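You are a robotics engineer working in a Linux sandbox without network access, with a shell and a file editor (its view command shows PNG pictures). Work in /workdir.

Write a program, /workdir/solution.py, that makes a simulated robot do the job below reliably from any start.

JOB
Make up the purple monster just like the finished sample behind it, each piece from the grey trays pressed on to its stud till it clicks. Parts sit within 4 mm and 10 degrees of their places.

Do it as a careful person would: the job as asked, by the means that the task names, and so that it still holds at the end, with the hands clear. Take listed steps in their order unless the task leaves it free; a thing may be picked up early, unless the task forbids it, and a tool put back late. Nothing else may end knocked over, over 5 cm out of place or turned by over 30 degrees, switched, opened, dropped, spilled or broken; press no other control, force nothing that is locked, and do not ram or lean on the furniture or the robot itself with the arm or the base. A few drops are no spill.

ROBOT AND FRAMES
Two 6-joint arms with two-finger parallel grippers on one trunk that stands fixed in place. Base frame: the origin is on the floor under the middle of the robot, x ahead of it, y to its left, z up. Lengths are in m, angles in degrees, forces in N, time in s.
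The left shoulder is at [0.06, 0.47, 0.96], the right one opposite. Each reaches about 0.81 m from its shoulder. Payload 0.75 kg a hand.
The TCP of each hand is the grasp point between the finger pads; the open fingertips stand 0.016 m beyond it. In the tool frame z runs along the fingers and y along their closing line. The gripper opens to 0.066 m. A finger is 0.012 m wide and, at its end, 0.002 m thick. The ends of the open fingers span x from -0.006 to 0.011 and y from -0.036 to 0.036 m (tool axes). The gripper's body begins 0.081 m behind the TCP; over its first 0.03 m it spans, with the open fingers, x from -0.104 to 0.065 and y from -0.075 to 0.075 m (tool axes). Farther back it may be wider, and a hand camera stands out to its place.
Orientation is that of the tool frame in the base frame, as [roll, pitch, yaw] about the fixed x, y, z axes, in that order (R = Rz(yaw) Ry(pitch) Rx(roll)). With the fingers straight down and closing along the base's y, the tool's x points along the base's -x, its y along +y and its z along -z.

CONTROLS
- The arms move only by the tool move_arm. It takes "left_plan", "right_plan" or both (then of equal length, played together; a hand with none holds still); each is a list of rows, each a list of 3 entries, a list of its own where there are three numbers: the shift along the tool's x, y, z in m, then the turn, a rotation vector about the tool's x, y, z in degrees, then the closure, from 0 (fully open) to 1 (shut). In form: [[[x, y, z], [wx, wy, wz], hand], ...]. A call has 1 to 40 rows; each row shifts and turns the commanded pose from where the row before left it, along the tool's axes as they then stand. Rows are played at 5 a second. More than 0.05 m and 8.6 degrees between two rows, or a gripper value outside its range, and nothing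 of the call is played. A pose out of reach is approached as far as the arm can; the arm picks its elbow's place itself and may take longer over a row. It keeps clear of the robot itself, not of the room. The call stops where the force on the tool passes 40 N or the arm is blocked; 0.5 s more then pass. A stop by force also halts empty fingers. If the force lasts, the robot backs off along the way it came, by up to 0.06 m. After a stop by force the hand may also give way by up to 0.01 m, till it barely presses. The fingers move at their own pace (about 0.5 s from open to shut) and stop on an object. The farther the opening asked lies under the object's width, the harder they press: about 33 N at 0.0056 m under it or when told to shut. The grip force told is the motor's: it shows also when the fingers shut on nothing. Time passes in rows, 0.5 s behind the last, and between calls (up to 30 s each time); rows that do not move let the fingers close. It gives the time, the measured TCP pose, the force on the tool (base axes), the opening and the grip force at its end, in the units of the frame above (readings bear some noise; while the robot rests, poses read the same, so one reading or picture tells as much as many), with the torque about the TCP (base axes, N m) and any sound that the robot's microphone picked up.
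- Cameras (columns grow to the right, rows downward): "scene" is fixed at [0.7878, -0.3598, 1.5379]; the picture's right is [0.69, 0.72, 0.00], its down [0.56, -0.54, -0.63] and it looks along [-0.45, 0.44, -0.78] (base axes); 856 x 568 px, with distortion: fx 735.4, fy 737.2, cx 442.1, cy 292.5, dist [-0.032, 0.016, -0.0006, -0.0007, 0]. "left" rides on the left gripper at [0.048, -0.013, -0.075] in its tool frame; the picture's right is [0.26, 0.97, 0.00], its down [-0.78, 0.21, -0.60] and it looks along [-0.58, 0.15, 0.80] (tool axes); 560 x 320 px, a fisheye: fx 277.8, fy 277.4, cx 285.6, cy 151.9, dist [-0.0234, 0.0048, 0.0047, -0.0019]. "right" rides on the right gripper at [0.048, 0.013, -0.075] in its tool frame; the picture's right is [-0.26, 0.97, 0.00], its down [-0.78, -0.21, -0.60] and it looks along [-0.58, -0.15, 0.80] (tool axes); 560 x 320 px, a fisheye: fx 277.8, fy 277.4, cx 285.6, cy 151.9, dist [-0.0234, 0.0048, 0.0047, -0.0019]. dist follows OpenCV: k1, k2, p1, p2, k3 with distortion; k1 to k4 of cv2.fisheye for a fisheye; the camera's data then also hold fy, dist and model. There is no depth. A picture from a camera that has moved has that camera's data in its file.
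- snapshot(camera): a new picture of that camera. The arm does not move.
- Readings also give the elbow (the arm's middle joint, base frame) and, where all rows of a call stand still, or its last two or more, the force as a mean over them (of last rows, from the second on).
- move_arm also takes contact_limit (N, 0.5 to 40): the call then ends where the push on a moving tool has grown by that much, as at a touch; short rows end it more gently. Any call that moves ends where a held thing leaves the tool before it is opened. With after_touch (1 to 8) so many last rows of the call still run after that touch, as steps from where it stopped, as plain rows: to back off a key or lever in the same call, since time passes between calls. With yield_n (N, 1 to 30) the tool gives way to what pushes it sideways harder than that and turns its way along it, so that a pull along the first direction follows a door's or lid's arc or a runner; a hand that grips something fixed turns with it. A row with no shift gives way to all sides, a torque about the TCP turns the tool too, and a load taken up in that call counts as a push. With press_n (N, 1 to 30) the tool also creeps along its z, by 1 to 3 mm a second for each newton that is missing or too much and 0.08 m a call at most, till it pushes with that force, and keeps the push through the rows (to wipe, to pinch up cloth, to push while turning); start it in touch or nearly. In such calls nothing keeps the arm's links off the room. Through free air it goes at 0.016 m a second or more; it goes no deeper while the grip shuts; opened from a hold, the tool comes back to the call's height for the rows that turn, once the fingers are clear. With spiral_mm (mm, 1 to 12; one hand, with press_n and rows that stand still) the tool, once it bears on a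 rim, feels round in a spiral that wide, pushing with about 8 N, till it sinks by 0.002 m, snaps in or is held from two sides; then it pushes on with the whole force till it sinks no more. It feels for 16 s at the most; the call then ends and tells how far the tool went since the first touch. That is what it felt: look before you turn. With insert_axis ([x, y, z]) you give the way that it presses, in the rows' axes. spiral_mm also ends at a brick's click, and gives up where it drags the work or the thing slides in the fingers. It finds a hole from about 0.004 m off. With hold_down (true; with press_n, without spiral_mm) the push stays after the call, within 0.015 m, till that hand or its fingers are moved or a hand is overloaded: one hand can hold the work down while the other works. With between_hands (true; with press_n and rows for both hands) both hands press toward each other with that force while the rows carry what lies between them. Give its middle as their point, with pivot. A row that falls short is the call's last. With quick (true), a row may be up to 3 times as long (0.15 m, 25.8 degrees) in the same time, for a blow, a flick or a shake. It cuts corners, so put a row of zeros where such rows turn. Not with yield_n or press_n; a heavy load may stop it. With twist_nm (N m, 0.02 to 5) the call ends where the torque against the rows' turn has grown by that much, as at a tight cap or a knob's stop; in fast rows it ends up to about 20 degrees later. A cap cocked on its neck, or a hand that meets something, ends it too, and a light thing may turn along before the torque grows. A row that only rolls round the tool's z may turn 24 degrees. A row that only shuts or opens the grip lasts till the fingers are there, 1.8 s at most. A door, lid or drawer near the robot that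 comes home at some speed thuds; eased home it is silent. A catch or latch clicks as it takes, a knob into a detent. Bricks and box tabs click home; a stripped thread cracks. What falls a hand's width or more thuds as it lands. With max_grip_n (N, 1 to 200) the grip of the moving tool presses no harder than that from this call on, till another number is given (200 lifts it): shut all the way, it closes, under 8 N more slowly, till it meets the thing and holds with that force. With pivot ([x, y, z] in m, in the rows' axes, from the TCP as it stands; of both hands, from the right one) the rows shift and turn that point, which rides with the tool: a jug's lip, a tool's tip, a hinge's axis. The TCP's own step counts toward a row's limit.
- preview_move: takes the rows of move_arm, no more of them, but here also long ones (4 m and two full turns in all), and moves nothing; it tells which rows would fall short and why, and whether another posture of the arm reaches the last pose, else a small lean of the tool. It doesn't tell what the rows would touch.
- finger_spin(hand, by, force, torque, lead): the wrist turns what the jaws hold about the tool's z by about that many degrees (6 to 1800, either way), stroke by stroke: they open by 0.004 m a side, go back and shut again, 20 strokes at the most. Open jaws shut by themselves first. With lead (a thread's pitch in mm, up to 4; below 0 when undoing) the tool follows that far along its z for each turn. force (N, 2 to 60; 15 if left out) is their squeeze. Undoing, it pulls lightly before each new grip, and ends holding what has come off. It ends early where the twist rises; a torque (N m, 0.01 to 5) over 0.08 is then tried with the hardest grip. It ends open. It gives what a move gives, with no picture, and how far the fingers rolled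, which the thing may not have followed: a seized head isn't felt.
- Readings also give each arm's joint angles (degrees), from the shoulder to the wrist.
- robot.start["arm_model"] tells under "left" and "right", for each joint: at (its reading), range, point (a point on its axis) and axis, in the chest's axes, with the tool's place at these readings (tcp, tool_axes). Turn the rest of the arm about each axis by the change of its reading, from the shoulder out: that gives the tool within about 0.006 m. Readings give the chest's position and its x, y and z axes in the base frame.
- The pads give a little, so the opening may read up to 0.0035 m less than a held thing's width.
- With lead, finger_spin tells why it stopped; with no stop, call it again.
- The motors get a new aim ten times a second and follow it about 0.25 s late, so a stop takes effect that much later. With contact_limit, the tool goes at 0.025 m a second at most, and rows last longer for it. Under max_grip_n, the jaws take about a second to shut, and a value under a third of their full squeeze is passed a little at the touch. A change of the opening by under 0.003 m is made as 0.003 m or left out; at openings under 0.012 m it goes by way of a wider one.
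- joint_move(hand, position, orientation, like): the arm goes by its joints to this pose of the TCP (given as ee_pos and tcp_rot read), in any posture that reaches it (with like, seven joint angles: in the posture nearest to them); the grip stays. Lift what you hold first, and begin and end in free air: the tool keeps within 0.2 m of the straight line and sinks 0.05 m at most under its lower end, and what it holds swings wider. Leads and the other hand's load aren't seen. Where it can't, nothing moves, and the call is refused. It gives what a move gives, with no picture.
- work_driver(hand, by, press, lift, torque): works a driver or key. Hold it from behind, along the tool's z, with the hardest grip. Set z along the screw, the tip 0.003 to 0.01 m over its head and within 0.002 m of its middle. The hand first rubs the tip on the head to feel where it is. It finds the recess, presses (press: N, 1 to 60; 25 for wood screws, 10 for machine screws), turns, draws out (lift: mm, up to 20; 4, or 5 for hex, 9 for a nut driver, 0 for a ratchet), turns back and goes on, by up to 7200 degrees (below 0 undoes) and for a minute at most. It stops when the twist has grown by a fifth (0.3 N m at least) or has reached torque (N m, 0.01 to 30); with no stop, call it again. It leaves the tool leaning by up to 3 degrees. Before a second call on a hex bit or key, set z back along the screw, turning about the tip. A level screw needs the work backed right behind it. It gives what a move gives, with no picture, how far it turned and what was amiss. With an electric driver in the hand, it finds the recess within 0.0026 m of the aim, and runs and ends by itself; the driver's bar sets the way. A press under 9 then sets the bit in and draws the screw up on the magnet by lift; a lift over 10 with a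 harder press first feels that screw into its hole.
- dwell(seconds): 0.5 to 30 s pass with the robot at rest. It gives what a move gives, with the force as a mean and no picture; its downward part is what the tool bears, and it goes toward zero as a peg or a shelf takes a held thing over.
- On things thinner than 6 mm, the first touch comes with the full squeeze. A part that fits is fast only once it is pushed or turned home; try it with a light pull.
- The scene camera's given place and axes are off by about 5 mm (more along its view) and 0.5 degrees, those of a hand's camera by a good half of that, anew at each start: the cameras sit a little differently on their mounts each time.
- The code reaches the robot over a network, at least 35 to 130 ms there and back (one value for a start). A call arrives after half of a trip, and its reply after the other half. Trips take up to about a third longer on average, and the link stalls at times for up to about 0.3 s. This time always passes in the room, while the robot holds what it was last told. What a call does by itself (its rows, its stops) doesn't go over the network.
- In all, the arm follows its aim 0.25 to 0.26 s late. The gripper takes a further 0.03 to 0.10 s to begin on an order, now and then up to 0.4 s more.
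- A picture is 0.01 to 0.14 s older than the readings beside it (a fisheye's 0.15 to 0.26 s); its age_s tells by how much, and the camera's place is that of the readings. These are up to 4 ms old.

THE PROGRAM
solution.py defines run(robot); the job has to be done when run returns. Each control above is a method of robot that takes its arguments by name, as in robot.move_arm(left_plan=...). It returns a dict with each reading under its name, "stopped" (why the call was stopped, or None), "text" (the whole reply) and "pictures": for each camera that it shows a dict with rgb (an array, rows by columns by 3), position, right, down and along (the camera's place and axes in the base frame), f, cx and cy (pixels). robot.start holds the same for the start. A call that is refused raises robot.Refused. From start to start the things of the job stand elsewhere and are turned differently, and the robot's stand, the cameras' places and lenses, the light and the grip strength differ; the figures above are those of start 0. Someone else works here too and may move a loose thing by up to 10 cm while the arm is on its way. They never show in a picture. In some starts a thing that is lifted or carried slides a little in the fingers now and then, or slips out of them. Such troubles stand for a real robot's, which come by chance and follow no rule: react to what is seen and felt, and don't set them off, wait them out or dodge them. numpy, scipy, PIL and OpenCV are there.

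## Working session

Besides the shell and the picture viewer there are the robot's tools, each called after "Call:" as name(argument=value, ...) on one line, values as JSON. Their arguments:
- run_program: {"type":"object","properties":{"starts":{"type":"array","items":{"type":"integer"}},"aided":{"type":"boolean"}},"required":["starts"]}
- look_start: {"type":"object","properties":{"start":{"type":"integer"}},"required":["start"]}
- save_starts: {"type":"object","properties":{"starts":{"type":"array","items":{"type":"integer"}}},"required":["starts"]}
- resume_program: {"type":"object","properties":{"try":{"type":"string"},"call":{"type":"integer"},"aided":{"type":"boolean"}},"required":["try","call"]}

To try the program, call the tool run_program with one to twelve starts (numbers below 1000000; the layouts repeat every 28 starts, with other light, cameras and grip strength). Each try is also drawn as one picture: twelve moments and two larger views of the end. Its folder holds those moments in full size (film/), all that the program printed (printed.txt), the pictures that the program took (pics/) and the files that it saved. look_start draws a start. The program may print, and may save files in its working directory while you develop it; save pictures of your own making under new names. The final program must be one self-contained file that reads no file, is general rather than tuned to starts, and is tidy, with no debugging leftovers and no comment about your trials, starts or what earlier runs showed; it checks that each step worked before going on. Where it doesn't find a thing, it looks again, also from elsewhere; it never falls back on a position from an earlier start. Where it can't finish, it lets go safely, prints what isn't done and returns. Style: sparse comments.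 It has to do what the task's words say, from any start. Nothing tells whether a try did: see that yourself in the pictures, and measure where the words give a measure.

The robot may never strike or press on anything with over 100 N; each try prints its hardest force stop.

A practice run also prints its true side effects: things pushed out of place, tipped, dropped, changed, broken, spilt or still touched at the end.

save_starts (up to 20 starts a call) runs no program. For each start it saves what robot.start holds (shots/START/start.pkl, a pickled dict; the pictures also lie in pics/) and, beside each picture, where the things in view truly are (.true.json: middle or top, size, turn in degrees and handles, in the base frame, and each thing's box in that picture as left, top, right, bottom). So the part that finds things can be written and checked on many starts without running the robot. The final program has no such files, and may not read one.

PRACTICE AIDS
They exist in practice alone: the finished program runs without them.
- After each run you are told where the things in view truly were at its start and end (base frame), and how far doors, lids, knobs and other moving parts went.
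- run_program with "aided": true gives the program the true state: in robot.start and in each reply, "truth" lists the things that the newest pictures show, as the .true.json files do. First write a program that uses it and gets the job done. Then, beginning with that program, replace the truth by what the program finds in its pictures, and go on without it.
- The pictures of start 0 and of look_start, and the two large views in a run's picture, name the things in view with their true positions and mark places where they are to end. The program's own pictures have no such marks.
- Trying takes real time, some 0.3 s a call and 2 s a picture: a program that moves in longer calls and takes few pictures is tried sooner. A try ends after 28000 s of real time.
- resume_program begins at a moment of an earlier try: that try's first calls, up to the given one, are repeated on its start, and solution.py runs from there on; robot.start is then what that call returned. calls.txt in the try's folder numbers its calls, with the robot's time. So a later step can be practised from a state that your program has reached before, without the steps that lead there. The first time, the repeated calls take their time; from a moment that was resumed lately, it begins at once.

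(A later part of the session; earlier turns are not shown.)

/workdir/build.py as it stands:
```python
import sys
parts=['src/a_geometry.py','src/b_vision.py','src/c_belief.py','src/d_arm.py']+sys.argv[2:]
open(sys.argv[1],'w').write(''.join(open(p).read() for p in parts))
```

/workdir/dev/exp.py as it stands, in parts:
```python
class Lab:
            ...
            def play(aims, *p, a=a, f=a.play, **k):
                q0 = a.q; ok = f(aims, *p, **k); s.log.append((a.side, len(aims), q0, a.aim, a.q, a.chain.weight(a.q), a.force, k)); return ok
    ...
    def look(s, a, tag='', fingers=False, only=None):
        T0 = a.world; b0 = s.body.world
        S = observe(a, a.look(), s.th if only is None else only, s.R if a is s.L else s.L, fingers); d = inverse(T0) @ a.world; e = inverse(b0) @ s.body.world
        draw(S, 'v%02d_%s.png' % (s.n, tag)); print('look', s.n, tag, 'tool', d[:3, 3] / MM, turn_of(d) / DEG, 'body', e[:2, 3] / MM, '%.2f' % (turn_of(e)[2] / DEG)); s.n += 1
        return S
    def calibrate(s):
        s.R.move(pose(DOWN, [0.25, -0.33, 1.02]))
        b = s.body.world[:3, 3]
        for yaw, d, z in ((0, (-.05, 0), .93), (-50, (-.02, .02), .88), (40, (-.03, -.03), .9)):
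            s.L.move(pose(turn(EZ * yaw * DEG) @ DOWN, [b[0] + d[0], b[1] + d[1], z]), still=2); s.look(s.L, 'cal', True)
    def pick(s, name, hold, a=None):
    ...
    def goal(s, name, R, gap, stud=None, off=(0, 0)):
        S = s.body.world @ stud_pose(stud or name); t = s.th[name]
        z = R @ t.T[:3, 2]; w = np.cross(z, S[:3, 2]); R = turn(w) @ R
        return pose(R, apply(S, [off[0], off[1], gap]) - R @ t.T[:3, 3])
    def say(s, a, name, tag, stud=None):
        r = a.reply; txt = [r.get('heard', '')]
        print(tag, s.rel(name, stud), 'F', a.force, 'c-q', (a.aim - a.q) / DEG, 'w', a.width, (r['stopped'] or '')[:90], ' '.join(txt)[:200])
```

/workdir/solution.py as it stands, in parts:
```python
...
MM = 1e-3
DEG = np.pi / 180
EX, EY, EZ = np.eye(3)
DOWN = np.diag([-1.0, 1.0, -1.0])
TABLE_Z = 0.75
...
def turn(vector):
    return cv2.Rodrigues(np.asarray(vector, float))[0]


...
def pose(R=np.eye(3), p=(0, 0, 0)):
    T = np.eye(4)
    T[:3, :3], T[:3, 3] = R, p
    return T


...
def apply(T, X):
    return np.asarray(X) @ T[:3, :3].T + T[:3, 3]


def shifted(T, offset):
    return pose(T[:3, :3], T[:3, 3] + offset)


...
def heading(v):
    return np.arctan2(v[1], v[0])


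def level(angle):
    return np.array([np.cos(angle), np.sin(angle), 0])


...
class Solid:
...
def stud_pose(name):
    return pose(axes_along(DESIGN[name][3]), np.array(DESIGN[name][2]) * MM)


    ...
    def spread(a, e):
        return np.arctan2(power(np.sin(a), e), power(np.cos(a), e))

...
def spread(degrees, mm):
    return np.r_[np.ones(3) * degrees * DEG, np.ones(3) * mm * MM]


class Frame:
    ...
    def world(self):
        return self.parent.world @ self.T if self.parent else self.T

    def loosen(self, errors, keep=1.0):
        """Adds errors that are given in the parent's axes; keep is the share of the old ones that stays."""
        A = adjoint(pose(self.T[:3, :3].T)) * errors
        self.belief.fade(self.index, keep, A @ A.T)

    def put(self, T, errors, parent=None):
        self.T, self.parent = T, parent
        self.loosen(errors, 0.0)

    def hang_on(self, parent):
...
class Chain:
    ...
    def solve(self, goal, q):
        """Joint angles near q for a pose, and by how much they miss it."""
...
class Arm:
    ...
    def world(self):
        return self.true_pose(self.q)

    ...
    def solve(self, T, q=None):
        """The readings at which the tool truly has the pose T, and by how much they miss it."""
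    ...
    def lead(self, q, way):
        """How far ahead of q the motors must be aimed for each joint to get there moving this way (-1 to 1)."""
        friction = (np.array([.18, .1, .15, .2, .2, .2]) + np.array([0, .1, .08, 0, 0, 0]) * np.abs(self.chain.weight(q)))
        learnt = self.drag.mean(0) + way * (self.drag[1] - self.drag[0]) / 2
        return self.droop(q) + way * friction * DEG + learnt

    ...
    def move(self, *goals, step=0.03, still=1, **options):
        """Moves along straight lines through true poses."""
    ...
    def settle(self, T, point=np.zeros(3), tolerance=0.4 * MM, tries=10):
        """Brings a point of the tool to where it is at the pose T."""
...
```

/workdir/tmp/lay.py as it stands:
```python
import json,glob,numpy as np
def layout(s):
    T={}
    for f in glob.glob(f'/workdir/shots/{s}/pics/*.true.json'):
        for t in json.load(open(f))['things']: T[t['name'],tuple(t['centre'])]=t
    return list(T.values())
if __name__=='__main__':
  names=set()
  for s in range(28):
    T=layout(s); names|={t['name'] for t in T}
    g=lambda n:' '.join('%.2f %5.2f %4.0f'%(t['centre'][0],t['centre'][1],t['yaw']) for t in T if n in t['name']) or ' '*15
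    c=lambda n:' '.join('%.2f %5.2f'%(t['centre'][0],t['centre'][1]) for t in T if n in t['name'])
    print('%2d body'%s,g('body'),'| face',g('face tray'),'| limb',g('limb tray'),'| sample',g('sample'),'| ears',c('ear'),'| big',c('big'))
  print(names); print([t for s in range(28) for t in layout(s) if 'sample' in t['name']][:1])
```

```bash
cd /workdir; cat dev/dbg.py dev/exp.py dev/e1.py dev/e3.py
```

```text
# ---- development helpers
import pickle, time
np.set_printoptions(precision=2, suppress=True, linewidth=200)
def draw(sight, name=None, scale=1.5):
    v = sight.view
    im = cv2.resize((v.rgb[:, :, ::-1] * 255).astype(np.uint8), None, fx=scale, fy=scale)
    places = sight.places()
    pt = lambda u: tuple(((u + .5) * scale - .5).round().astype(int).tolist())
    for (f, s, _), T in zip(sight.parts, places):
        if s.colours:
            for u in sight.in_sight(s, T, places)[1]: cv2.circle(im, pt(u), 0, (0, 0, 255), -1)
    for f in getattr(sight, 'found', []):
        for u in f[3]: cv2.circle(im, pt(u), 0, (0, 255, 0), -1)
    if name: cv2.imwrite(name, im)
    return im
class Thing(Frame):
    pass
def from_truth(belief, truth, sd=1.0):
    out = {}; names = list(DESIGN)
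    for t in sorted(truth, key=lambda t: t['centre'][1]):
        n = t['name'].replace('monster ', '')
        if n == 'body':
            f = Thing(belief, pose(turn(EZ * t['yaw'] * DEG), t['centre'][:2] + [TABLE_Z]), spread(np.array([0, 0, 1]), np.array([sd, sd, 0])))
            f.solids = [CUSHION] + [s for k in STUDS for s in STUDS[k]]; out['body'] = f; continue
        if n == 'belly button': n = 'orange button' if 'orange button' in names else 'blue button'
        c = [k for k in names if k.endswith(n)]
        if not c: continue
        k = c[0]; names.remove(k); kind, col = DESIGN[k][:2]
        R = turn(EZ * t['yaw'] * DEG) @ turn(-EX * np.pi / 2) if t['tilt'] > 45 else np.eye(3)
        f = Thing(belief, pose(), np.zeros(6)); f.kind = kind
        f.put(pose(R, np.array(t['centre']) - R[:, 2] * t['size'][2] / 2), spread(np.array([.3, .3, 2]), np.array([sd, sd, .3])))
        f.solids = [Solid(revolve(PROFILES[kind], 36), col, revolve(PROFILES[kind], 10))]; out[k] = f
    return out
def observe(arm, view, things, other=None, fingers=False, limit=0.36):
    parts = [(f, s, pose()) for f in things.values() for s in f.solids] + arm.parts()
    if other: parts += other.parts() + [(other, HOUSING, pose())]
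    S = Sight(view, arm.camera, parts); eye = arm.camera.world[:3, 3]
    near = [f for f in things.values() if norm(f.world[:3, 3] - eye) < limit]
    if fingers: S.refine([arm])
    for f in sorted(near, key=lambda f: -f.solids[0].radius * (f.solids[0].colours != ('white',))): S.capture(f)
    S.refine(near + [arm] * fingers)
    return S

class Lab:
    def __init__(s, robot):
        s.robot = robot; s.B = Belief(); s.L = Arm(robot, s.B, 'left'); s.R = Arm(robot, s.B, 'right')
        s.th = from_truth(s.B, robot.start['truth']); s.n = 0; s.body = s.th['body']
        for k in list(s.th):
            if 'horn' in k: del s.th[k]
        for a in (s.L, s.R): observe(a, View(robot.start['pictures'][a.side]), s.th, fingers=True, limit=.5)
        s.log = []
        for a in (s.L, s.R):
            a.jump(a.q)
            def play(aims, *p, a=a, f=a.play, **k):
                q0 = a.q; ok = f(aims, *p, **k); s.log.append((a.side, len(aims), q0, a.aim, a.q, a.chain.weight(a.q), a.force, k)); return ok
            a.play = play
    def save(s): pickle.dump(s.log, open('moves.pkl', 'wb'))
    def look(s, a, tag='', fingers=False, only=None):
        T0 = a.world; b0 = s.body.world
        S = observe(a, a.look(), s.th if only is None else only, s.R if a is s.L else s.L, fingers); d = inverse(T0) @ a.world; e = inverse(b0) @ s.body.world
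        draw(S, 'v%02d_%s.png' % (s.n, tag)); print('look', s.n, tag, 'tool', d[:3, 3] / MM, turn_of(d) / DEG, 'body', e[:2, 3] / MM, '%.2f' % (turn_of(e)[2] / DEG)); s.n += 1
        return S
    def calibrate(s):
        s.R.move(pose(DOWN, [0.25, -0.33, 1.02]))
        b = s.body.world[:3, 3]
        for yaw, d, z in ((0, (-.05, 0), .93), (-50, (-.02, .02), .88), (40, (-.03, -.03), .9)):
            s.L.move(pose(turn(EZ * yaw * DEG) @ DOWN, [b[0] + d[0], b[1] + d[1], z]), still=2); s.look(s.L, 'cal', True)
    def pick(s, name, hold, a=None):
        a = a or s.L; t = s.th[name]; G = lambda: hold(t.world)
        w = 2 * max(r for _, r in PROFILES[t.kind]) * MM
        a.move(shifted(a.world, EZ * max(0, .87 - a.world[2, 3])), shifted(G(), EZ * .07), grip=1 - (w + .014) / FULL_WIDTH, still=2); s.look(a, 'over', True)
        a.move(shifted(G(), EZ * .025), still=2); s.look(a, 'near', True)
        a.move(G(), step=.01); k = a.settle(G()); print('settle', k, (a.world - G())[:3, 3] / MM, turn_of(inverse(G()) @ a.world) / DEG)
        a.play([], grip=1, still=3); print('grip', a.width, a.reply[a.side + '_grasp_force'])
        t.hang_on(a); t.loosen(spread(3, np.array([.5, 2, .5]))); t.tie(np.array([[0, 0, 0], [0, 0, .02]]), [EY, EY], 0, .15 * MM, a)
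        print('in hand', t.T[:3, 3] / MM, t.T[:3, 2])
        a.move(shifted(a.world, EZ * .05), still=2); s.look(a, 'held'); print('in hand', t.T[:3, 3] / MM, t.T[:3, 2])
    def rel(s, name, stud=None):
        D = inverse(s.body.world @ stud_pose(stud or name)) @ s.th[name].world
        return '%s %s' % (D[:3, 3] / MM, D[:2, 2] / DEG)
    def goal(s, name, R, gap, stud=None, off=(0, 0)):
        S = s.body.world @ stud_pose(stud or name); t = s.th[name]
        z = R @ t.T[:3, 2]; w = np.cross(z, S[:3, 2]); R = turn(w) @ R
        return pose(R, apply(S, [off[0], off[1], gap]) - R @ t.T[:3, 3])
    def say(s, a, name, tag, stud=None):
        r = a.reply; txt = [r.get('heard', '')]
        print(tag, s.rel(name, stud), 'F', a.force, 'c-q', (a.aim - a.q) / DEG, 'w', a.width, (r['stopped'] or '')[:90], ' '.join(txt)[:200])
def run(robot):
    s = Lab(robot); L = s.L; s.calibrate()
    for name, mode in (('blue button', 0), ('second small eye', 1)):
        R = turn(EZ * -80 * DEG) @ DOWN
        s.pick(name, lambda T: pose(R, T[:3, 3] + EZ * .019)); t = s.th[name]
        R = turn(EZ * -29 * DEG) @ DOWN
        L.move(s.goal(name, R, .035), still=2); s.look(L, 'above'); s.say(L, name, 'above')
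        L.move(s.goal(name, R, .011), step=.01); L.settle(s.goal(name, R, .011), t.T[:3, 3]); s.say(L, name, 'hover'); s.look(L, 'hover'); s.say(L, name, 'hover')
        L.settle(s.goal(name, R, .008), t.T[:3, 3]); s.say(L, name, 'close')
        if mode == 0:
            for g in np.arange(6, -13, -1.5):
                q = L.solve(s.goal(name, R, g * MM))[0]; way = np.sign(q - L.q) * [0, 1, 1, 0, 0, 0]
                L.play([q + L.lead(q, way)]); s.say(L, name, 'g%.1f' % g)
        else:
            L.play([], still=3, press_n=15, spiral_mm=4); s.say(L, name, 'spiral'); print(L.reply['text'][:1500]); print(L.reply.keys())
            L.command = L.chain.forward(L.q)[0]
        s.look(L, 'pushed'); s.say(L, name, 'pushed')
        L.play([L.q + L.lead(L.q, 0)]); L.play([], grip=.5, still=3); t.hang_on(s.body); t.loosen(spread(2, 1))
        L.move(shifted(L.world, EZ * .04), still=2); s.look(L, 'left'); s.say(L, name, 'left')
def lean(direction, tilt):
    return turn(EZ * direction) @ turn(-EY * tilt * DEG) @ DOWN
def lying(T, at):
    a = T[:3, 2]; return pose(turn(EZ * heading(a)) @ DOWN, apply(T, [0, 0, at]) + EZ * (TRAY_Z + .0162 + .0025 - T[2, 3]))
def run(robot):
    s = Lab(robot); L, Rr = s.L, s.R; s.calibrate(); body = s.body
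    try:
      for name, mode in (('red-handed arm', 0), ('first ear', 1)):
        stud = 'red-handed arm' if mode == 0 else 'second ear'
        if mode == 1: name = 'second ear'; Rr.move(shifted(Rr.world, EZ * .1), pose(DOWN, [.25, -.33, 1.0]))
        s.pick(name, lambda T: lying(T, .022 if mode == 0 else .014)); t = s.th[name]
        S = body.world @ stud_pose(stud); R = turn(EZ * heading(S[:3, 2])) @ DOWN
        L.move(shifted(L.world, EZ * .04), shifted(s.goal(name, R, .02, stud), EZ * .09), shifted(s.goal(name, R, .02, stud), EZ * .03), still=2); s.look(L, 'above')
        def hold(h):
            c = apply(body.world, [-.03 , -.015 if mode == 0 else .012, .0428]); Rh = lean(heading(c - Rr.shoulder), 50)
            return pose(Rh, c + EZ * h - Rh @ [-.002, 0, .0162])
        Rr.move(shifted(hold(.1), -.08 * unit(hold(0)[:3, 3] - Rr.shoulder)), grip=.75, still=2); s.look(Rr, 'far', True)
        Rr.move(hold(.04), still=2); s.look(Rr, 'hold', True)
        Rr.move(hold(.012), grip=1, step=.01); Rr.settle(hold(.012)); s.look(Rr, 'hold'); Rr.move(hold(.001), step=.01)
        if mode == 0:
            Rr.play([], still=10, press_n=15, hold_down=True, insert_axis=(Rr.world[:3, :3].T @ -EZ).tolist()); print(Rr.reply['text'][-500:])
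        else:
            Rr.move(hold(-.03), step=.01)
        print('hold', (Rr.world - hold(0))[:3, 3] / MM, Rr.force, (Rr.aim - Rr.q) / DEG); s.look(Rr, 'held down'); body.loosen(spread(np.array([0, 0, 2]), np.array([2, 2, 0])))
        L.move(s.goal(name, R, .012, stud), step=.01); k = L.settle(s.goal(name, R, .012, stud), t.T[:3, 3]); s.say(L, name, 'hover %d' % k, stud); s.look(L, 'hover'); s.say(L, name, 'hover', stud)
        k = L.settle(s.goal(name, R, .009, stud), t.T[:3, 3]); s.say(L, name, 'close %d' % k, stud)
        c0 = L.aim; q0 = L.solve(s.goal(name, L.world[:3, :3], .009, stud))[0]
        for i, g in enumerate(np.arange(7, -30, -2)):
            q = L.solve(s.goal(name, R, g * MM, stud))[0]
            if i == 0: qa = L.solve(s.goal(name, R, .009, stud))[0]
            L.play([c0 + q - qa]); s.say(L, name, 'g%.1f' % g, stud)
            if 'heard' in L.reply or i % 5 == 4:
                body.loosen(spread(np.array([0, 0, 2]), np.array([2, 2, 0]))); L.wobble.loosen(spread(1, 2)); s.look(L, 'push'); s.say(L, name, 'seen', stud)
            if 'heard' in L.reply or L.reply['stopped']: break
        L.play([L.q + L.lead(L.q, 0)]); L.play([], grip=.5, still=3); t.hang_on(s.body); t.loosen(spread(2, 1)); L.wobble.loosen(spread(1, 2))
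        L.move(shifted(L.world, EZ * .04), still=2); s.look(L, 'left'); s.say(L, name, 'left', stud)
        L.move(shifted(L.world, EZ * .04))
    finally: s.save()
```

View /workdir/start0/pics/000_scene.png

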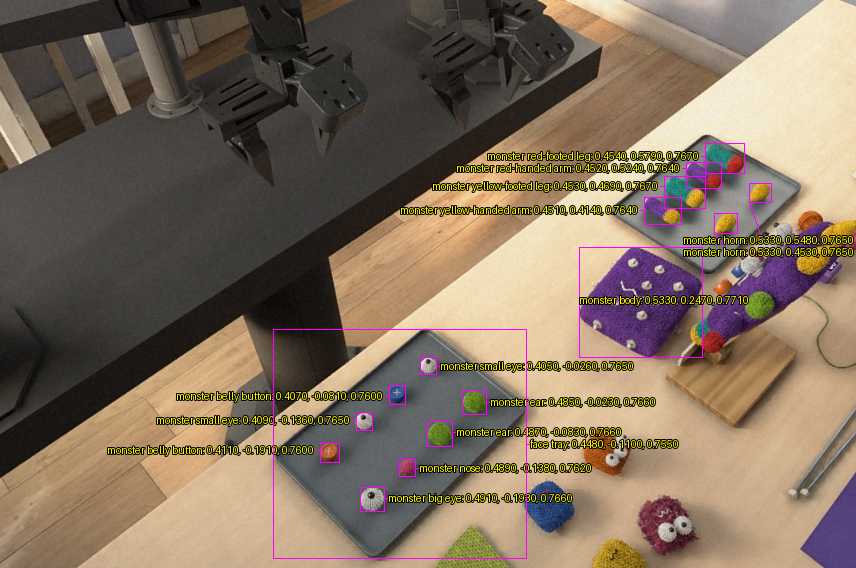

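```bash
cd /workdir; ls runs; ls shots/3 shots/3/pics; python tmp/lay.py | head -80; cat tmp/mont.py; cat shots/3/pics/*scene.true.json | head -c 5000
```

```text
002_start1
004_start0
005_start0
006_start0
007_start0
008_start3
009_start3
010_start3
011_start3
012_start3
shots/3:
pics
start.pkl

shots/3/pics:
000_left.json
000_left.png
000_left.true.json
000_right.json
000_right.png
000_right.true.json
000_scene.json
000_scene.png
000_scene.true.json
 0 body 0.53  0.25    7 | face 0.45 -0.11  -88 | limb                 | sample                 | ears 0.48 -0.02 0.49 -0.08 | big 0.49 -0.19
 1 body 0.50  0.25   84 | face 0.47  0.01  -99 | limb                 | sample                 | ears 0.53  0.09 0.52  0.03 | big 0.50 -0.08
 2 body 0.41  0.20  -41 | face 0.30 -0.12  -81 | limb                 | sample                 | ears 0.33 -0.03 0.34 -0.08 | big 0.35 -0.19
 3 body 0.38  0.17   61 | face 0.30 -0.07  -93 | limb                 | sample                 | ears 0.34  0.01 0.34 -0.04 | big 0.34 -0.15
 4 body 0.45  0.20 -171 | face 0.36 -0.11  -78 | limb                 | sample                 | ears 0.38 -0.02 0.40 -0.08 | big 0.42 -0.19
 5 body 0.53  0.15 -152 | face 0.49 -0.17  -86 | limb                 | sample                 | ears 0.52 -0.09 0.53 -0.15 | big 0.53 -0.26
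 6 body 0.50  0.25  -14 | face 0.38 -0.12  -92 | limb                 | sample                 | ears 0.43 -0.04 0.42 -0.10 | big 0.42 -0.21
 7 body 0.55  0.25  -21 | face 0.49 -0.04  -90 | limb                 | sample                 | ears 0.53  0.04 0.53 -0.02 | big 0.53 -0.13
 8 body 0.48  0.26 -161 | face 0.40 -0.11  -97 | limb                 | sample                 | ears 0.46 -0.04 0.45 -0.10 | big 0.43 -0.20
 9 body 0.50  0.19   86 | face 0.46 -0.10  -97 | limb                 | sample                 | ears 0.51 -0.02 0.51 -0.08 | big 0.49 -0.18
10 body 0.46  0.24   91 | face 0.37 -0.07  -85 | limb                 | sample                 | ears 0.41  0.02 0.41 -0.04 | big 0.42 -0.15
11 body 0.49  0.17  170 | face 0.50 -0.09  -89 | limb                 | sample                 | ears 0.54 -0.00 0.54 -0.06 | big 0.55 -0.17
12 body 0.49  0.30  -83 | face 0.49 -0.04  -95 | limb                 | sample                 | ears 0.54  0.04 0.53 -0.02 | big 0.52 -0.13
13 body 0.44  0.29   75 | face 0.41 -0.01  -87 | limb                 | sample                 | ears 0.44  0.07 0.45  0.01 | big 0.45 -0.10
14 body 0.58  0.19   -5 | face 0.43 -0.17  -88 | limb                 | sample                 | ears 0.47 -0.08 0.47 -0.14 | big 0.47 -0.25
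15 body 0.42  0.21  124 | face 0.39 -0.04  -87 | limb                 | sample                 | ears 0.43  0.04 0.43 -0.02 | big 0.44 -0.13
16 body 0.35  0.27   37 | face 0.36  0.01  -92 | limb                 | sample                 | ears 0.40  0.10 0.40  0.04 | big 0.40 -0.07
17 body 0.48  0.11 -127 | face 0.45 -0.13  -94 | limb                 | sample                 | ears 0.49 -0.05 0.49 -0.11 | big 0.48 -0.22
18 body 0.34  0.21  147 | face 0.34 -0.07  -95 | limb                 | sample                 | ears 0.39  0.01 0.39 -0.05 | big 0.38 -0.16
19 body 0.53  0.32   78 | face 0.46 -0.02  -98 | limb                 | sample                 | ears 0.51  0.06 0.51 -0.01 | big 0.49 -0.11
20 body 0.41  0.21   38 | face 0.36 -0.12  -97 | limb                 | sample                 | ears 0.41 -0.04 0.41 -0.10 | big 0.40 -0.20
21 body 0.34  0.07  -20 | face                 | limb                 | sample 0.55  0.12  -76 | ears 0.32 -0.14 0.32 -0.20 | big 0.32 -0.31
22 body 0.35  0.19  152 | face 0.36 -0.20 -100 | limb                 | sample                 | ears 0.41 -0.12 0.40 -0.18 | big 0.38 -0.29
23 body 0.41  0.20   57 | face 0.30 -0.05  -83 | limb                 | sample                 | ears 0.33  0.04 0.34 -0.02 | big 0.35 -0.13
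24 body 0.39  0.19  171 | face                 | limb                 | sample 0.58  0.17  -90 | ears 0.36 -0.06 0.35 -0.11 | big 0.34 -0.22
25 body 0.45  0.29  105 | face 0.45 -0.07  -97 | limb                 | sample                 | ears 0.50  0.01 0.49 -0.05 | big 0.48 -0.16
26 body 0.47  0.24 -173 | face 0.46 -0.07  -85 | limb                 | sample                 | ears 0.49  0.02 0.50 -0.04 | big 0.51 -0.15
27 body 0.48  0.21  150 | face 0.41 -0.08  -89 | limb                 | sample                 | ears 0.45  0.01 0.45 -0.05 | big 0.46 -0.16
{'monster body', 'finished sample', 'monster belly button', 'monster big eye', 'monster small eye', 'monster red-footed leg', 'monster nose', 'face tray', 'monster ear', 'monster red-handed arm', 'monster yellow-handed arm', 'monster yellow-footed leg', 'monster horn'}
[{'name': 'finished sample', 'centre': [0.549, 0.117, 0.887], 'size': [0.233, 0.108, 0.274], 'yaw': -76.0, 'tilt': 0, 'foot_top_z': [0.75, 1.024], 'box': [202, 110, 381, 315]}]
import sys,cv2,glob,numpy as np
d=sys.argv[1]; ims=[]
for k in sys.argv[2:]:
    f=sorted(glob.glob(f'{d}/v{int(k):02d}_*.png')+glob.glob(f'{d}/v{int(k):03d}_*.png'))[0]; im=cv2.resize(cv2.imread(f),(700,400),interpolation=cv2.INTER_AREA); cv2.putText(im,f.split('/')[-1][:-4],(5,392),0,.6,(0,255,255),2); ims.append(im)
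while len(ims)%2: ims.append(ims[0]*0)
cv2.imwrite('/workdir/tmp/z.png',np.vstack([np.hstack(ims[i:i+2]) for i in range(0,len(ims),2)]))
{"time_s": 0.0, "things": [{"name": "monster body", "centre": [0.381, 0.173, 0.771], "size": [0.115, 0.14, 0.042], "yaw": 61.0, "tilt": 0, "foot_top_z": [0.75, 0.792], "box": [407, 302, 497, 410]}, {"name": "monster big eye", "centre": [0.335, -0.155, 0.766], "size": [0.025, 0.025, 0.025], "yaw": -93.0, "tilt": 0, "foot_top_z": [0.754, 0.779], "box": [197, 436, 218, 457]}, {"name": "monster nose", "centre": [0.337, -0.1, 0.762], "size": [0.017, 0.017, 0.017], "yaw": -93.0, "tilt": 0, "foot_top_z": [0.754, 0.771], "box": [242, 421, 257, 435]}, {"name": "monster small eye", "centre": [0.262, 0.019, 0.765], "size": [0.019, 0.019, 0.023], "yaw": -93.0, "tilt": 0, "foot_top_z": [0.754, 0.777], "box": [300, 331, 316, 346]}, {"name": "monster belly button", "centre": [0.26, -0.036, 0.76], "size": [0.019, 0.019, 0.012], "yaw": -93.0, "tilt": 0, "foot_top_z": [0.754, 0.766], "box": [262, 349, 278, 366]}, {"name": "monster horn", "centre": [0.38, 0.579, 0.765], "size": [0.021, 0.021, 0.041], "yaw": 80.0, "tilt": 90, "foot_top_z": [0.754, 0.775], "box": [678, 218, 706, 236]}, {"name": "monster ear", "centre": [0.342, 0.015, 0.766], "size": [0.023, 0.023, 0.026], "yaw": -93.0, "tilt": 90, "foot_top_z": [0.754, 0.777], "box": [320, 376, 341, 399]}, {"name": "monster yellow-handed arm", "centre": [0.286, 0.453, 0.764], "size": [0.02, 0.02, 0.057], "yaw": -96.0, "tilt": 90, "foot_top_z": [0.754, 0.774], "box": [570, 200, 598, 235]}, {"name": "monster red-footed leg", "centre": [0.304, 0.617, 0.767], "size": [0.026, 0.026, 0.061], "yaw": -96.0, "tilt": 90, "foot_top_z": [0.754, 0.78], "box": [662, 161, 696, 199]}, {"name": "monster small eye", "centre":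 [0.257, -0.091, 0.765], "size": [0.019, 0.019, 0.023], "yaw": -93.0, "tilt": 0, "foot_top_z": [0.754, 0.777], "box": [223, 366, 239, 382]}, {"name": "monster belly button", "centre": [0.255, -0.146, 0.76], "size": [0.019, 0.019, 0.012], "yaw": -93.0, "tilt": 0, "foot_top_z": [0.754, 0.766], "box": [183, 384, 201, 401]}, {"name": "monster horn", "centre": [0.371, 0.484, 0.765], "size": [0.021, 0.021, 0.041], "yaw": 80.0, "tilt": 90, "foot_top_z": [0.754, 0.775], "box": [622, 240, 651, 260]}, {"name": "monster ear", "centre": [0.34, -0.045, 0.766], "size": [0.023, 0.023, 0.026], "yaw": -93.0, "tilt": 90, "foot_top_z": [0.754, 0.777], "box": [277, 395, 299, 419]}, {"name": "monster red-handed arm", "centre": [0.296, 0.563, 0.764], "size": [0.02, 0.02, 0.057], "yaw": -96.0, "tilt": 90, "foot_top_z": [0.754, 0.774], "box": [633, 176, 662, 210]}, {"name": "monster yellow-footed leg", "centre": [0.293, 0.508, 0.767], "size": [0.026, 0.026, 0.061], "yaw": -96.0, "tilt": 90, "foot_top_z": [0.754, 0.78], "box": [600, 186, 633, 224]}, {"name": "face tray", "centre": [0.298, -0.068, 0.755], "size": [0.26, 0.18, 0.01], "yaw": -93.0, "tilt": 0, "foot_top_z": [0.75, 0.76], "box": [147, 301, 377, 498]}]}
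```

```bash
cd /workdir; cat > dev/e6.py <<'EOF'
def drag(s, target, spin):
    L, body = s.L, s.body
    pin = lambda: apply(body.world @ stud_pose('nose'), [0, 0, .0015 + .0162])
    R = turn(EZ * (-30 * DEG - spin / 2)) @ DOWN
    L.move(shifted(L.world, EZ * .02), pose(R, pin() + EZ * .03), grip=.7, still=2); s.look(L, 'pin', True)
    L.move(pose(R, pin()), step=.01); k = L.settle(pose(R, pin()), tolerance=.7 * MM); print('settle', k, (L.world[:3, 3] - pin()) / MM)
    L.play([], grip=1, still=3); print('grip', L.width, L.reply['left_grasp_force'], L.force)
    body.hang_on(L); z = L.world[2, 3]
    L.move(pose(turn(EZ * spin) @ R, [target[0], target[1], z + .001]), step=.015, still=2); print('moved', L.width, L.force, L.world[:3, 3], L.reply['stopped'])
    W = body.world; body.put(pose(turn(EZ * heading(W[:3, 0])), [W[0, 3], W[1, 3], TABLE_Z]), spread(np.array([0, 0, 8]), np.array([3, 3, 0])))
    L.play([], grip=.7, still=2); L.move(shifted(L.world, EZ * .07), still=2); s.look(L, 'dragged'); s.look(L, 'dragged'); print('body', body.world[:3, 3], heading(body.world[:3, 0]) / DEG)
def run(robot):
    s = Lab(robot); L = s.L; s.calibrate()
    drag(s, (.32, .19), -70 * DEG)
    for name, ang in (('blue button', 0), ('second small eye', 90), ('orange button', 180), ('big eye', 270)):
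        R = turn(EZ * -80 * DEG) @ DOWN
        s.pick(name, lambda T: pose(R, T[:3, 3] + EZ * (.019 if 'big' not in name else .021))); t = s.th[name]
        R = turn(EZ * -29 * DEG) @ DOWN
        L.move(shifted(L.world, EZ * .03), s.goal(name, R, .045), s.goal(name, R, .03), still=2); s.look(L, 'above')
        for d in (4, 3.2, 2.5, 1.8, 1, 0):
            off = level(ang * DEG)[:2] * d * MM
            L.move(s.goal(name, R, .011, off=off), step=.01); s.body.loosen(spread(np.array([0, 0, 1]), np.array([1, 1, 0]))); t.loosen(spread(2, .5)); s.look(L, 'hover')
            L.settle(s.goal(name, R, .009, off=off), t.T[:3, 3]); s.say(L, name, 'close')
            c0 = L.aim; qa = L.solve(s.goal(name, R, .009, off=off))[0]
            for g in np.arange(7, -11, -2):
                q = L.solve(s.goal(name, R, g * MM, off=off))[0]
                L.play([c0 + q - qa]); s.say(L, name, ' g%.1f' % g)
                if 'heard' in L.reply or L.reply['stopped']: break
            if 'heard' in L.reply: break
        s.body.loosen(spread(np.array([0, 0, 1]), np.array([1, 1, 0]))); t.loosen(spread(2, .5)); s.look(L, 'pushed'); s.say(L, name, 'pushed')
        L.play([L.q + L.lead(L.q, 0)]); L.play([], grip=.5, still=3); t.hang_on(s.body); t.loosen(spread(2, 1))
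        L.move(shifted(L.world, EZ * .04), still=2); s.look(L, 'left'); s.say(L, name, 'left')
EOF
python build.py solution.py dev/dbg.py dev/exp.py dev/e6.py
```

```text
(no output)
```

Call:
run_program(starts=[3], aided=true)

```text
start 3: the program ran to its end; ended at 531 s after 565 calls; force stops 0; side effects: none; picture: runs/013_start3/film.png
truly, at the start (base frame, m): monster body middle [0.381, 0.173, 0.771], turned 61.0 degrees; monster big eye middle [0.335, -0.155, 0.766], turned -93.0 degrees; monster nose middle [0.337, -0.1, 0.762], turned -93.0 degrees; monster small eye middle [0.262, 0.019, 0.765], turned -93.0 degrees; monster belly button middle [0.26, -0.036, 0.76], turned -93.0 degrees; monster horn middle [0.38, 0.579, 0.765], turned 80.0 degrees; monster ear middle [0.342, 0.015, 0.766], turned -93.0 degrees; monster yellow-handed arm middle [0.286, 0.453, 0.764], turned -96.0 degrees; monster red-footed leg middle [0.304, 0.617, 0.767], turned -96.0 degrees; monster small eye middle [0.257, -0.091, 0.765], turned -93.0 degrees; monster belly button middle [0.255, -0.146, 0.76], turned -93.0 degrees; monster horn middle [0.371, 0.484, 0.765], turned 80.0 degrees; monster ear middle [0.34, -0.045, 0.766], turned -93.0 degrees; monster red-handed arm middle [0.296, 0.563, 0.764], turned -96.0 degrees; monster yellow-footed leg middle [0.293, 0.508, 0.767], turned -96.0 degrees; face tray middle [0.298, -0.068, 0.755], turned -93.0 degrees
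truly, at the end (base frame, m): monster body middle [0.315, 0.171, 0.771], turned -18.0 degrees; monster big eye middle [0.333, -0.146, 0.766], turned -92.0 degrees; monster nose middle [0.328, -0.084, 0.762], turned -88.0 degrees; monster small eye middle [0.357, 0.189, 0.807], turned -38.0 degrees; monster belly button middle [0.3, 0.128, 0.801], turned 171.0 degrees; monster horn middle [0.38, 0.579, 0.765], turned 80.0 degrees; monster ear middle [0.339, 0.023, 0.766], turned -92.0 degrees; monster yellow-handed arm middle [0.286, 0.453, 0.764], turned -96.0 degrees; monster red-footed leg middle [0.304, 0.617, 0.767], turned -96.0 degrees; monster small eye middle [0.256, -0.084, 0.765], turned -92.0 degrees; monster belly button middle [0.253, -0.139, 0.76], turned -92.0 degrees; monster horn middle [0.371, 0.484, 0.765], turned 80.0 degrees; monster ear middle [0.337, -0.037, 0.766], turned -92.0 degrees; monster red-handed arm middle [0.296, 0.563, 0.764], turned -96.0 degrees; monster yellow-footed leg middle [0.293, 0.508, 0.767], turned -96.0 degrees; finished sample middle [0.557, 0.208, 0.887], turned -91.0 degrees
7 -0.6  1.9] c-q [ 0.71 -0.73 -1.57 -2.69  5.77  2.16] w 0.0  
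 g5.0 [-2.37  0.32  2.81] [-1.97  2.95] F [ 0.6 -1.   2. ] c-q [ 0.79 -0.69 -1.66 -2.79  5.91  2.35] w 0.0  
 g3.0 [-2.83  0.58 -0.31] [-1.69  2.82] F [-1.5  0.9  2.5] c-q [ 0.8  -0.91 -1.55 -2.88  5.71  2.44] w 0.0  
 g1.0 [-2.37  0.31 -1.16] [-1.8   2.88] F [ 0.3 -0.9  1.8] c-q [ 0.79 -0.77 -1.49 -2.92  5.64  2.47] w 0.0  
 g-1.0 [-2.36  0.64 -2.89] [-1.77  2.84] F [-1.6  1.6  6.3] c-q [ 0.84 -0.74 -1.47 -2.93  5.54  2.55] w 0.0  
 g-3.0 [-2.11  0.62 -2.92] [-1.85  2.85] F [-3.5  4.2 13.7] c-q [ 0.83 -0.42 -1.41 -2.93  5.24  2.56] w 0.0  
 g-5.0 [-1.83  0.44 -3.01] [-2.    2.91] F [-4.2  4.4 17.9] c-q [ 0.84 -0.1  -1.42 -2.98  5.1   2.7 ] w 0.0  
 g-7.0 [-1.33  0.12 -2.87] [-2.18  2.99] F [-6.9  8.2 22.9] c-q [ 0.79  0.23 -1.38 -2.91  4.91  2.52] w 0.0  
 g-9.0 [-0.8  -0.04 -2.8 ] [-2.4   3.05] F [-8. 10. 30.] c-q [ 0.78  0.55 -1.38 -2.81  4.81  2.43] w 0.0  
look 49 hover tool [ 0.2  -0.33  0.18] [ 0.03 -0.    0.02] body [ 3.39 -2.38] 0.04
close [-0.22 -0.17  9.21] [-2.35  3.11] F [ 1.9 -1.6 -3.2] c-q [ 0.58 -1.58 -1.96 -2.63  5.77  1.9 ] w 0.0  
 g7.0 [ 1.25 -0.72 10.15] [-2.8   3.31] F [ 2.6 -2.1 -2.2] c-q [ 0.6  -1.2  -1.92 -2.55  5.84  1.84] w 0.0  
 g5.0 [ 2.44 -1.23 10.78] [-3.09  3.47] F [ 0.7 -1.5  0.6] c-q [ 0.62 -0.86 -1.82 -2.61  5.73  1.94] w 0.0  
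 g3.0 [ 3.38 -1.95 11.32] [-3.39  3.63] F [ 0.8 -0.7  2.7] c-q [ 0.6  -0.52 -1.76 -2.64  5.69  2.01] w 0.0  
 g1.0 [ 3.86 -2.26 10.2 ] [-3.47  3.69] F [0.3 0.6 1.8] c-q [ 0.58 -0.44 -1.69 -2.64  5.62  1.91] w 0.0  
 g-1.0 [ 3.81 -1.8   8.13] [-3.4   3.61] F [-0.1  0.2  2.4] c-q [ 0.63 -0.45 -1.67 -2.64  5.52  1.98] w 0.0  
 g-3.0 [ 4.2  -1.88  6.55] [-3.45  3.64] F [-0.3 -0.9  2.5] c-q [ 0.65 -0.43 -1.62 -2.67  5.51  2.01] w 0.0  
 g-5.0 [ 4.56 -2.16  4.53] [-3.57  3.69] F [-0.1  0.2  1.9] c-q [ 0.63 -0.48 -1.64 -2.6   5.71  1.92] w 0.0  
 g-7.0 [ 4.68 -2.01  2.4 ] [-3.56  3.66] F [0.3 0.2 2.4] c-q [ 0.61 -0.53 -1.62 -2.46  5.7   1.66] w 0.0  
 g-9.0 [ 4.19 -1.9  -0.04] [-3.36  3.57] F [-0.4  1.1  2.8] c-q [ 0.6  -0.6  -1.56 -2.56  5.5   1.75] w 0.0  
look 50 pushed tool [-0.11 -0.09 -0.38] [-0.12  0.01  0.04] body [0.33 0.1 ] -0.58
pushed [ 3.45 -1.99  0.44] [-3.42  3.41] F [-0.4  1.1  2.8] c-q [ 0.6  -0.6  -1.56 -2.56  5.5   1.75] w 0.0  
look 51 left tool [-0.86 -0.71  0.21] [ 0.22 -0.33 -0.18] body [ 1.9  -1.35] 0.18
left [ 19.7  -11.55  10.34] [-2.09 19.06] F [-0.61  0.54 -2.98] c-q [ 0.85 -0.67 -3.11 -4.7   5.71  4.2 ] w 0.033
```

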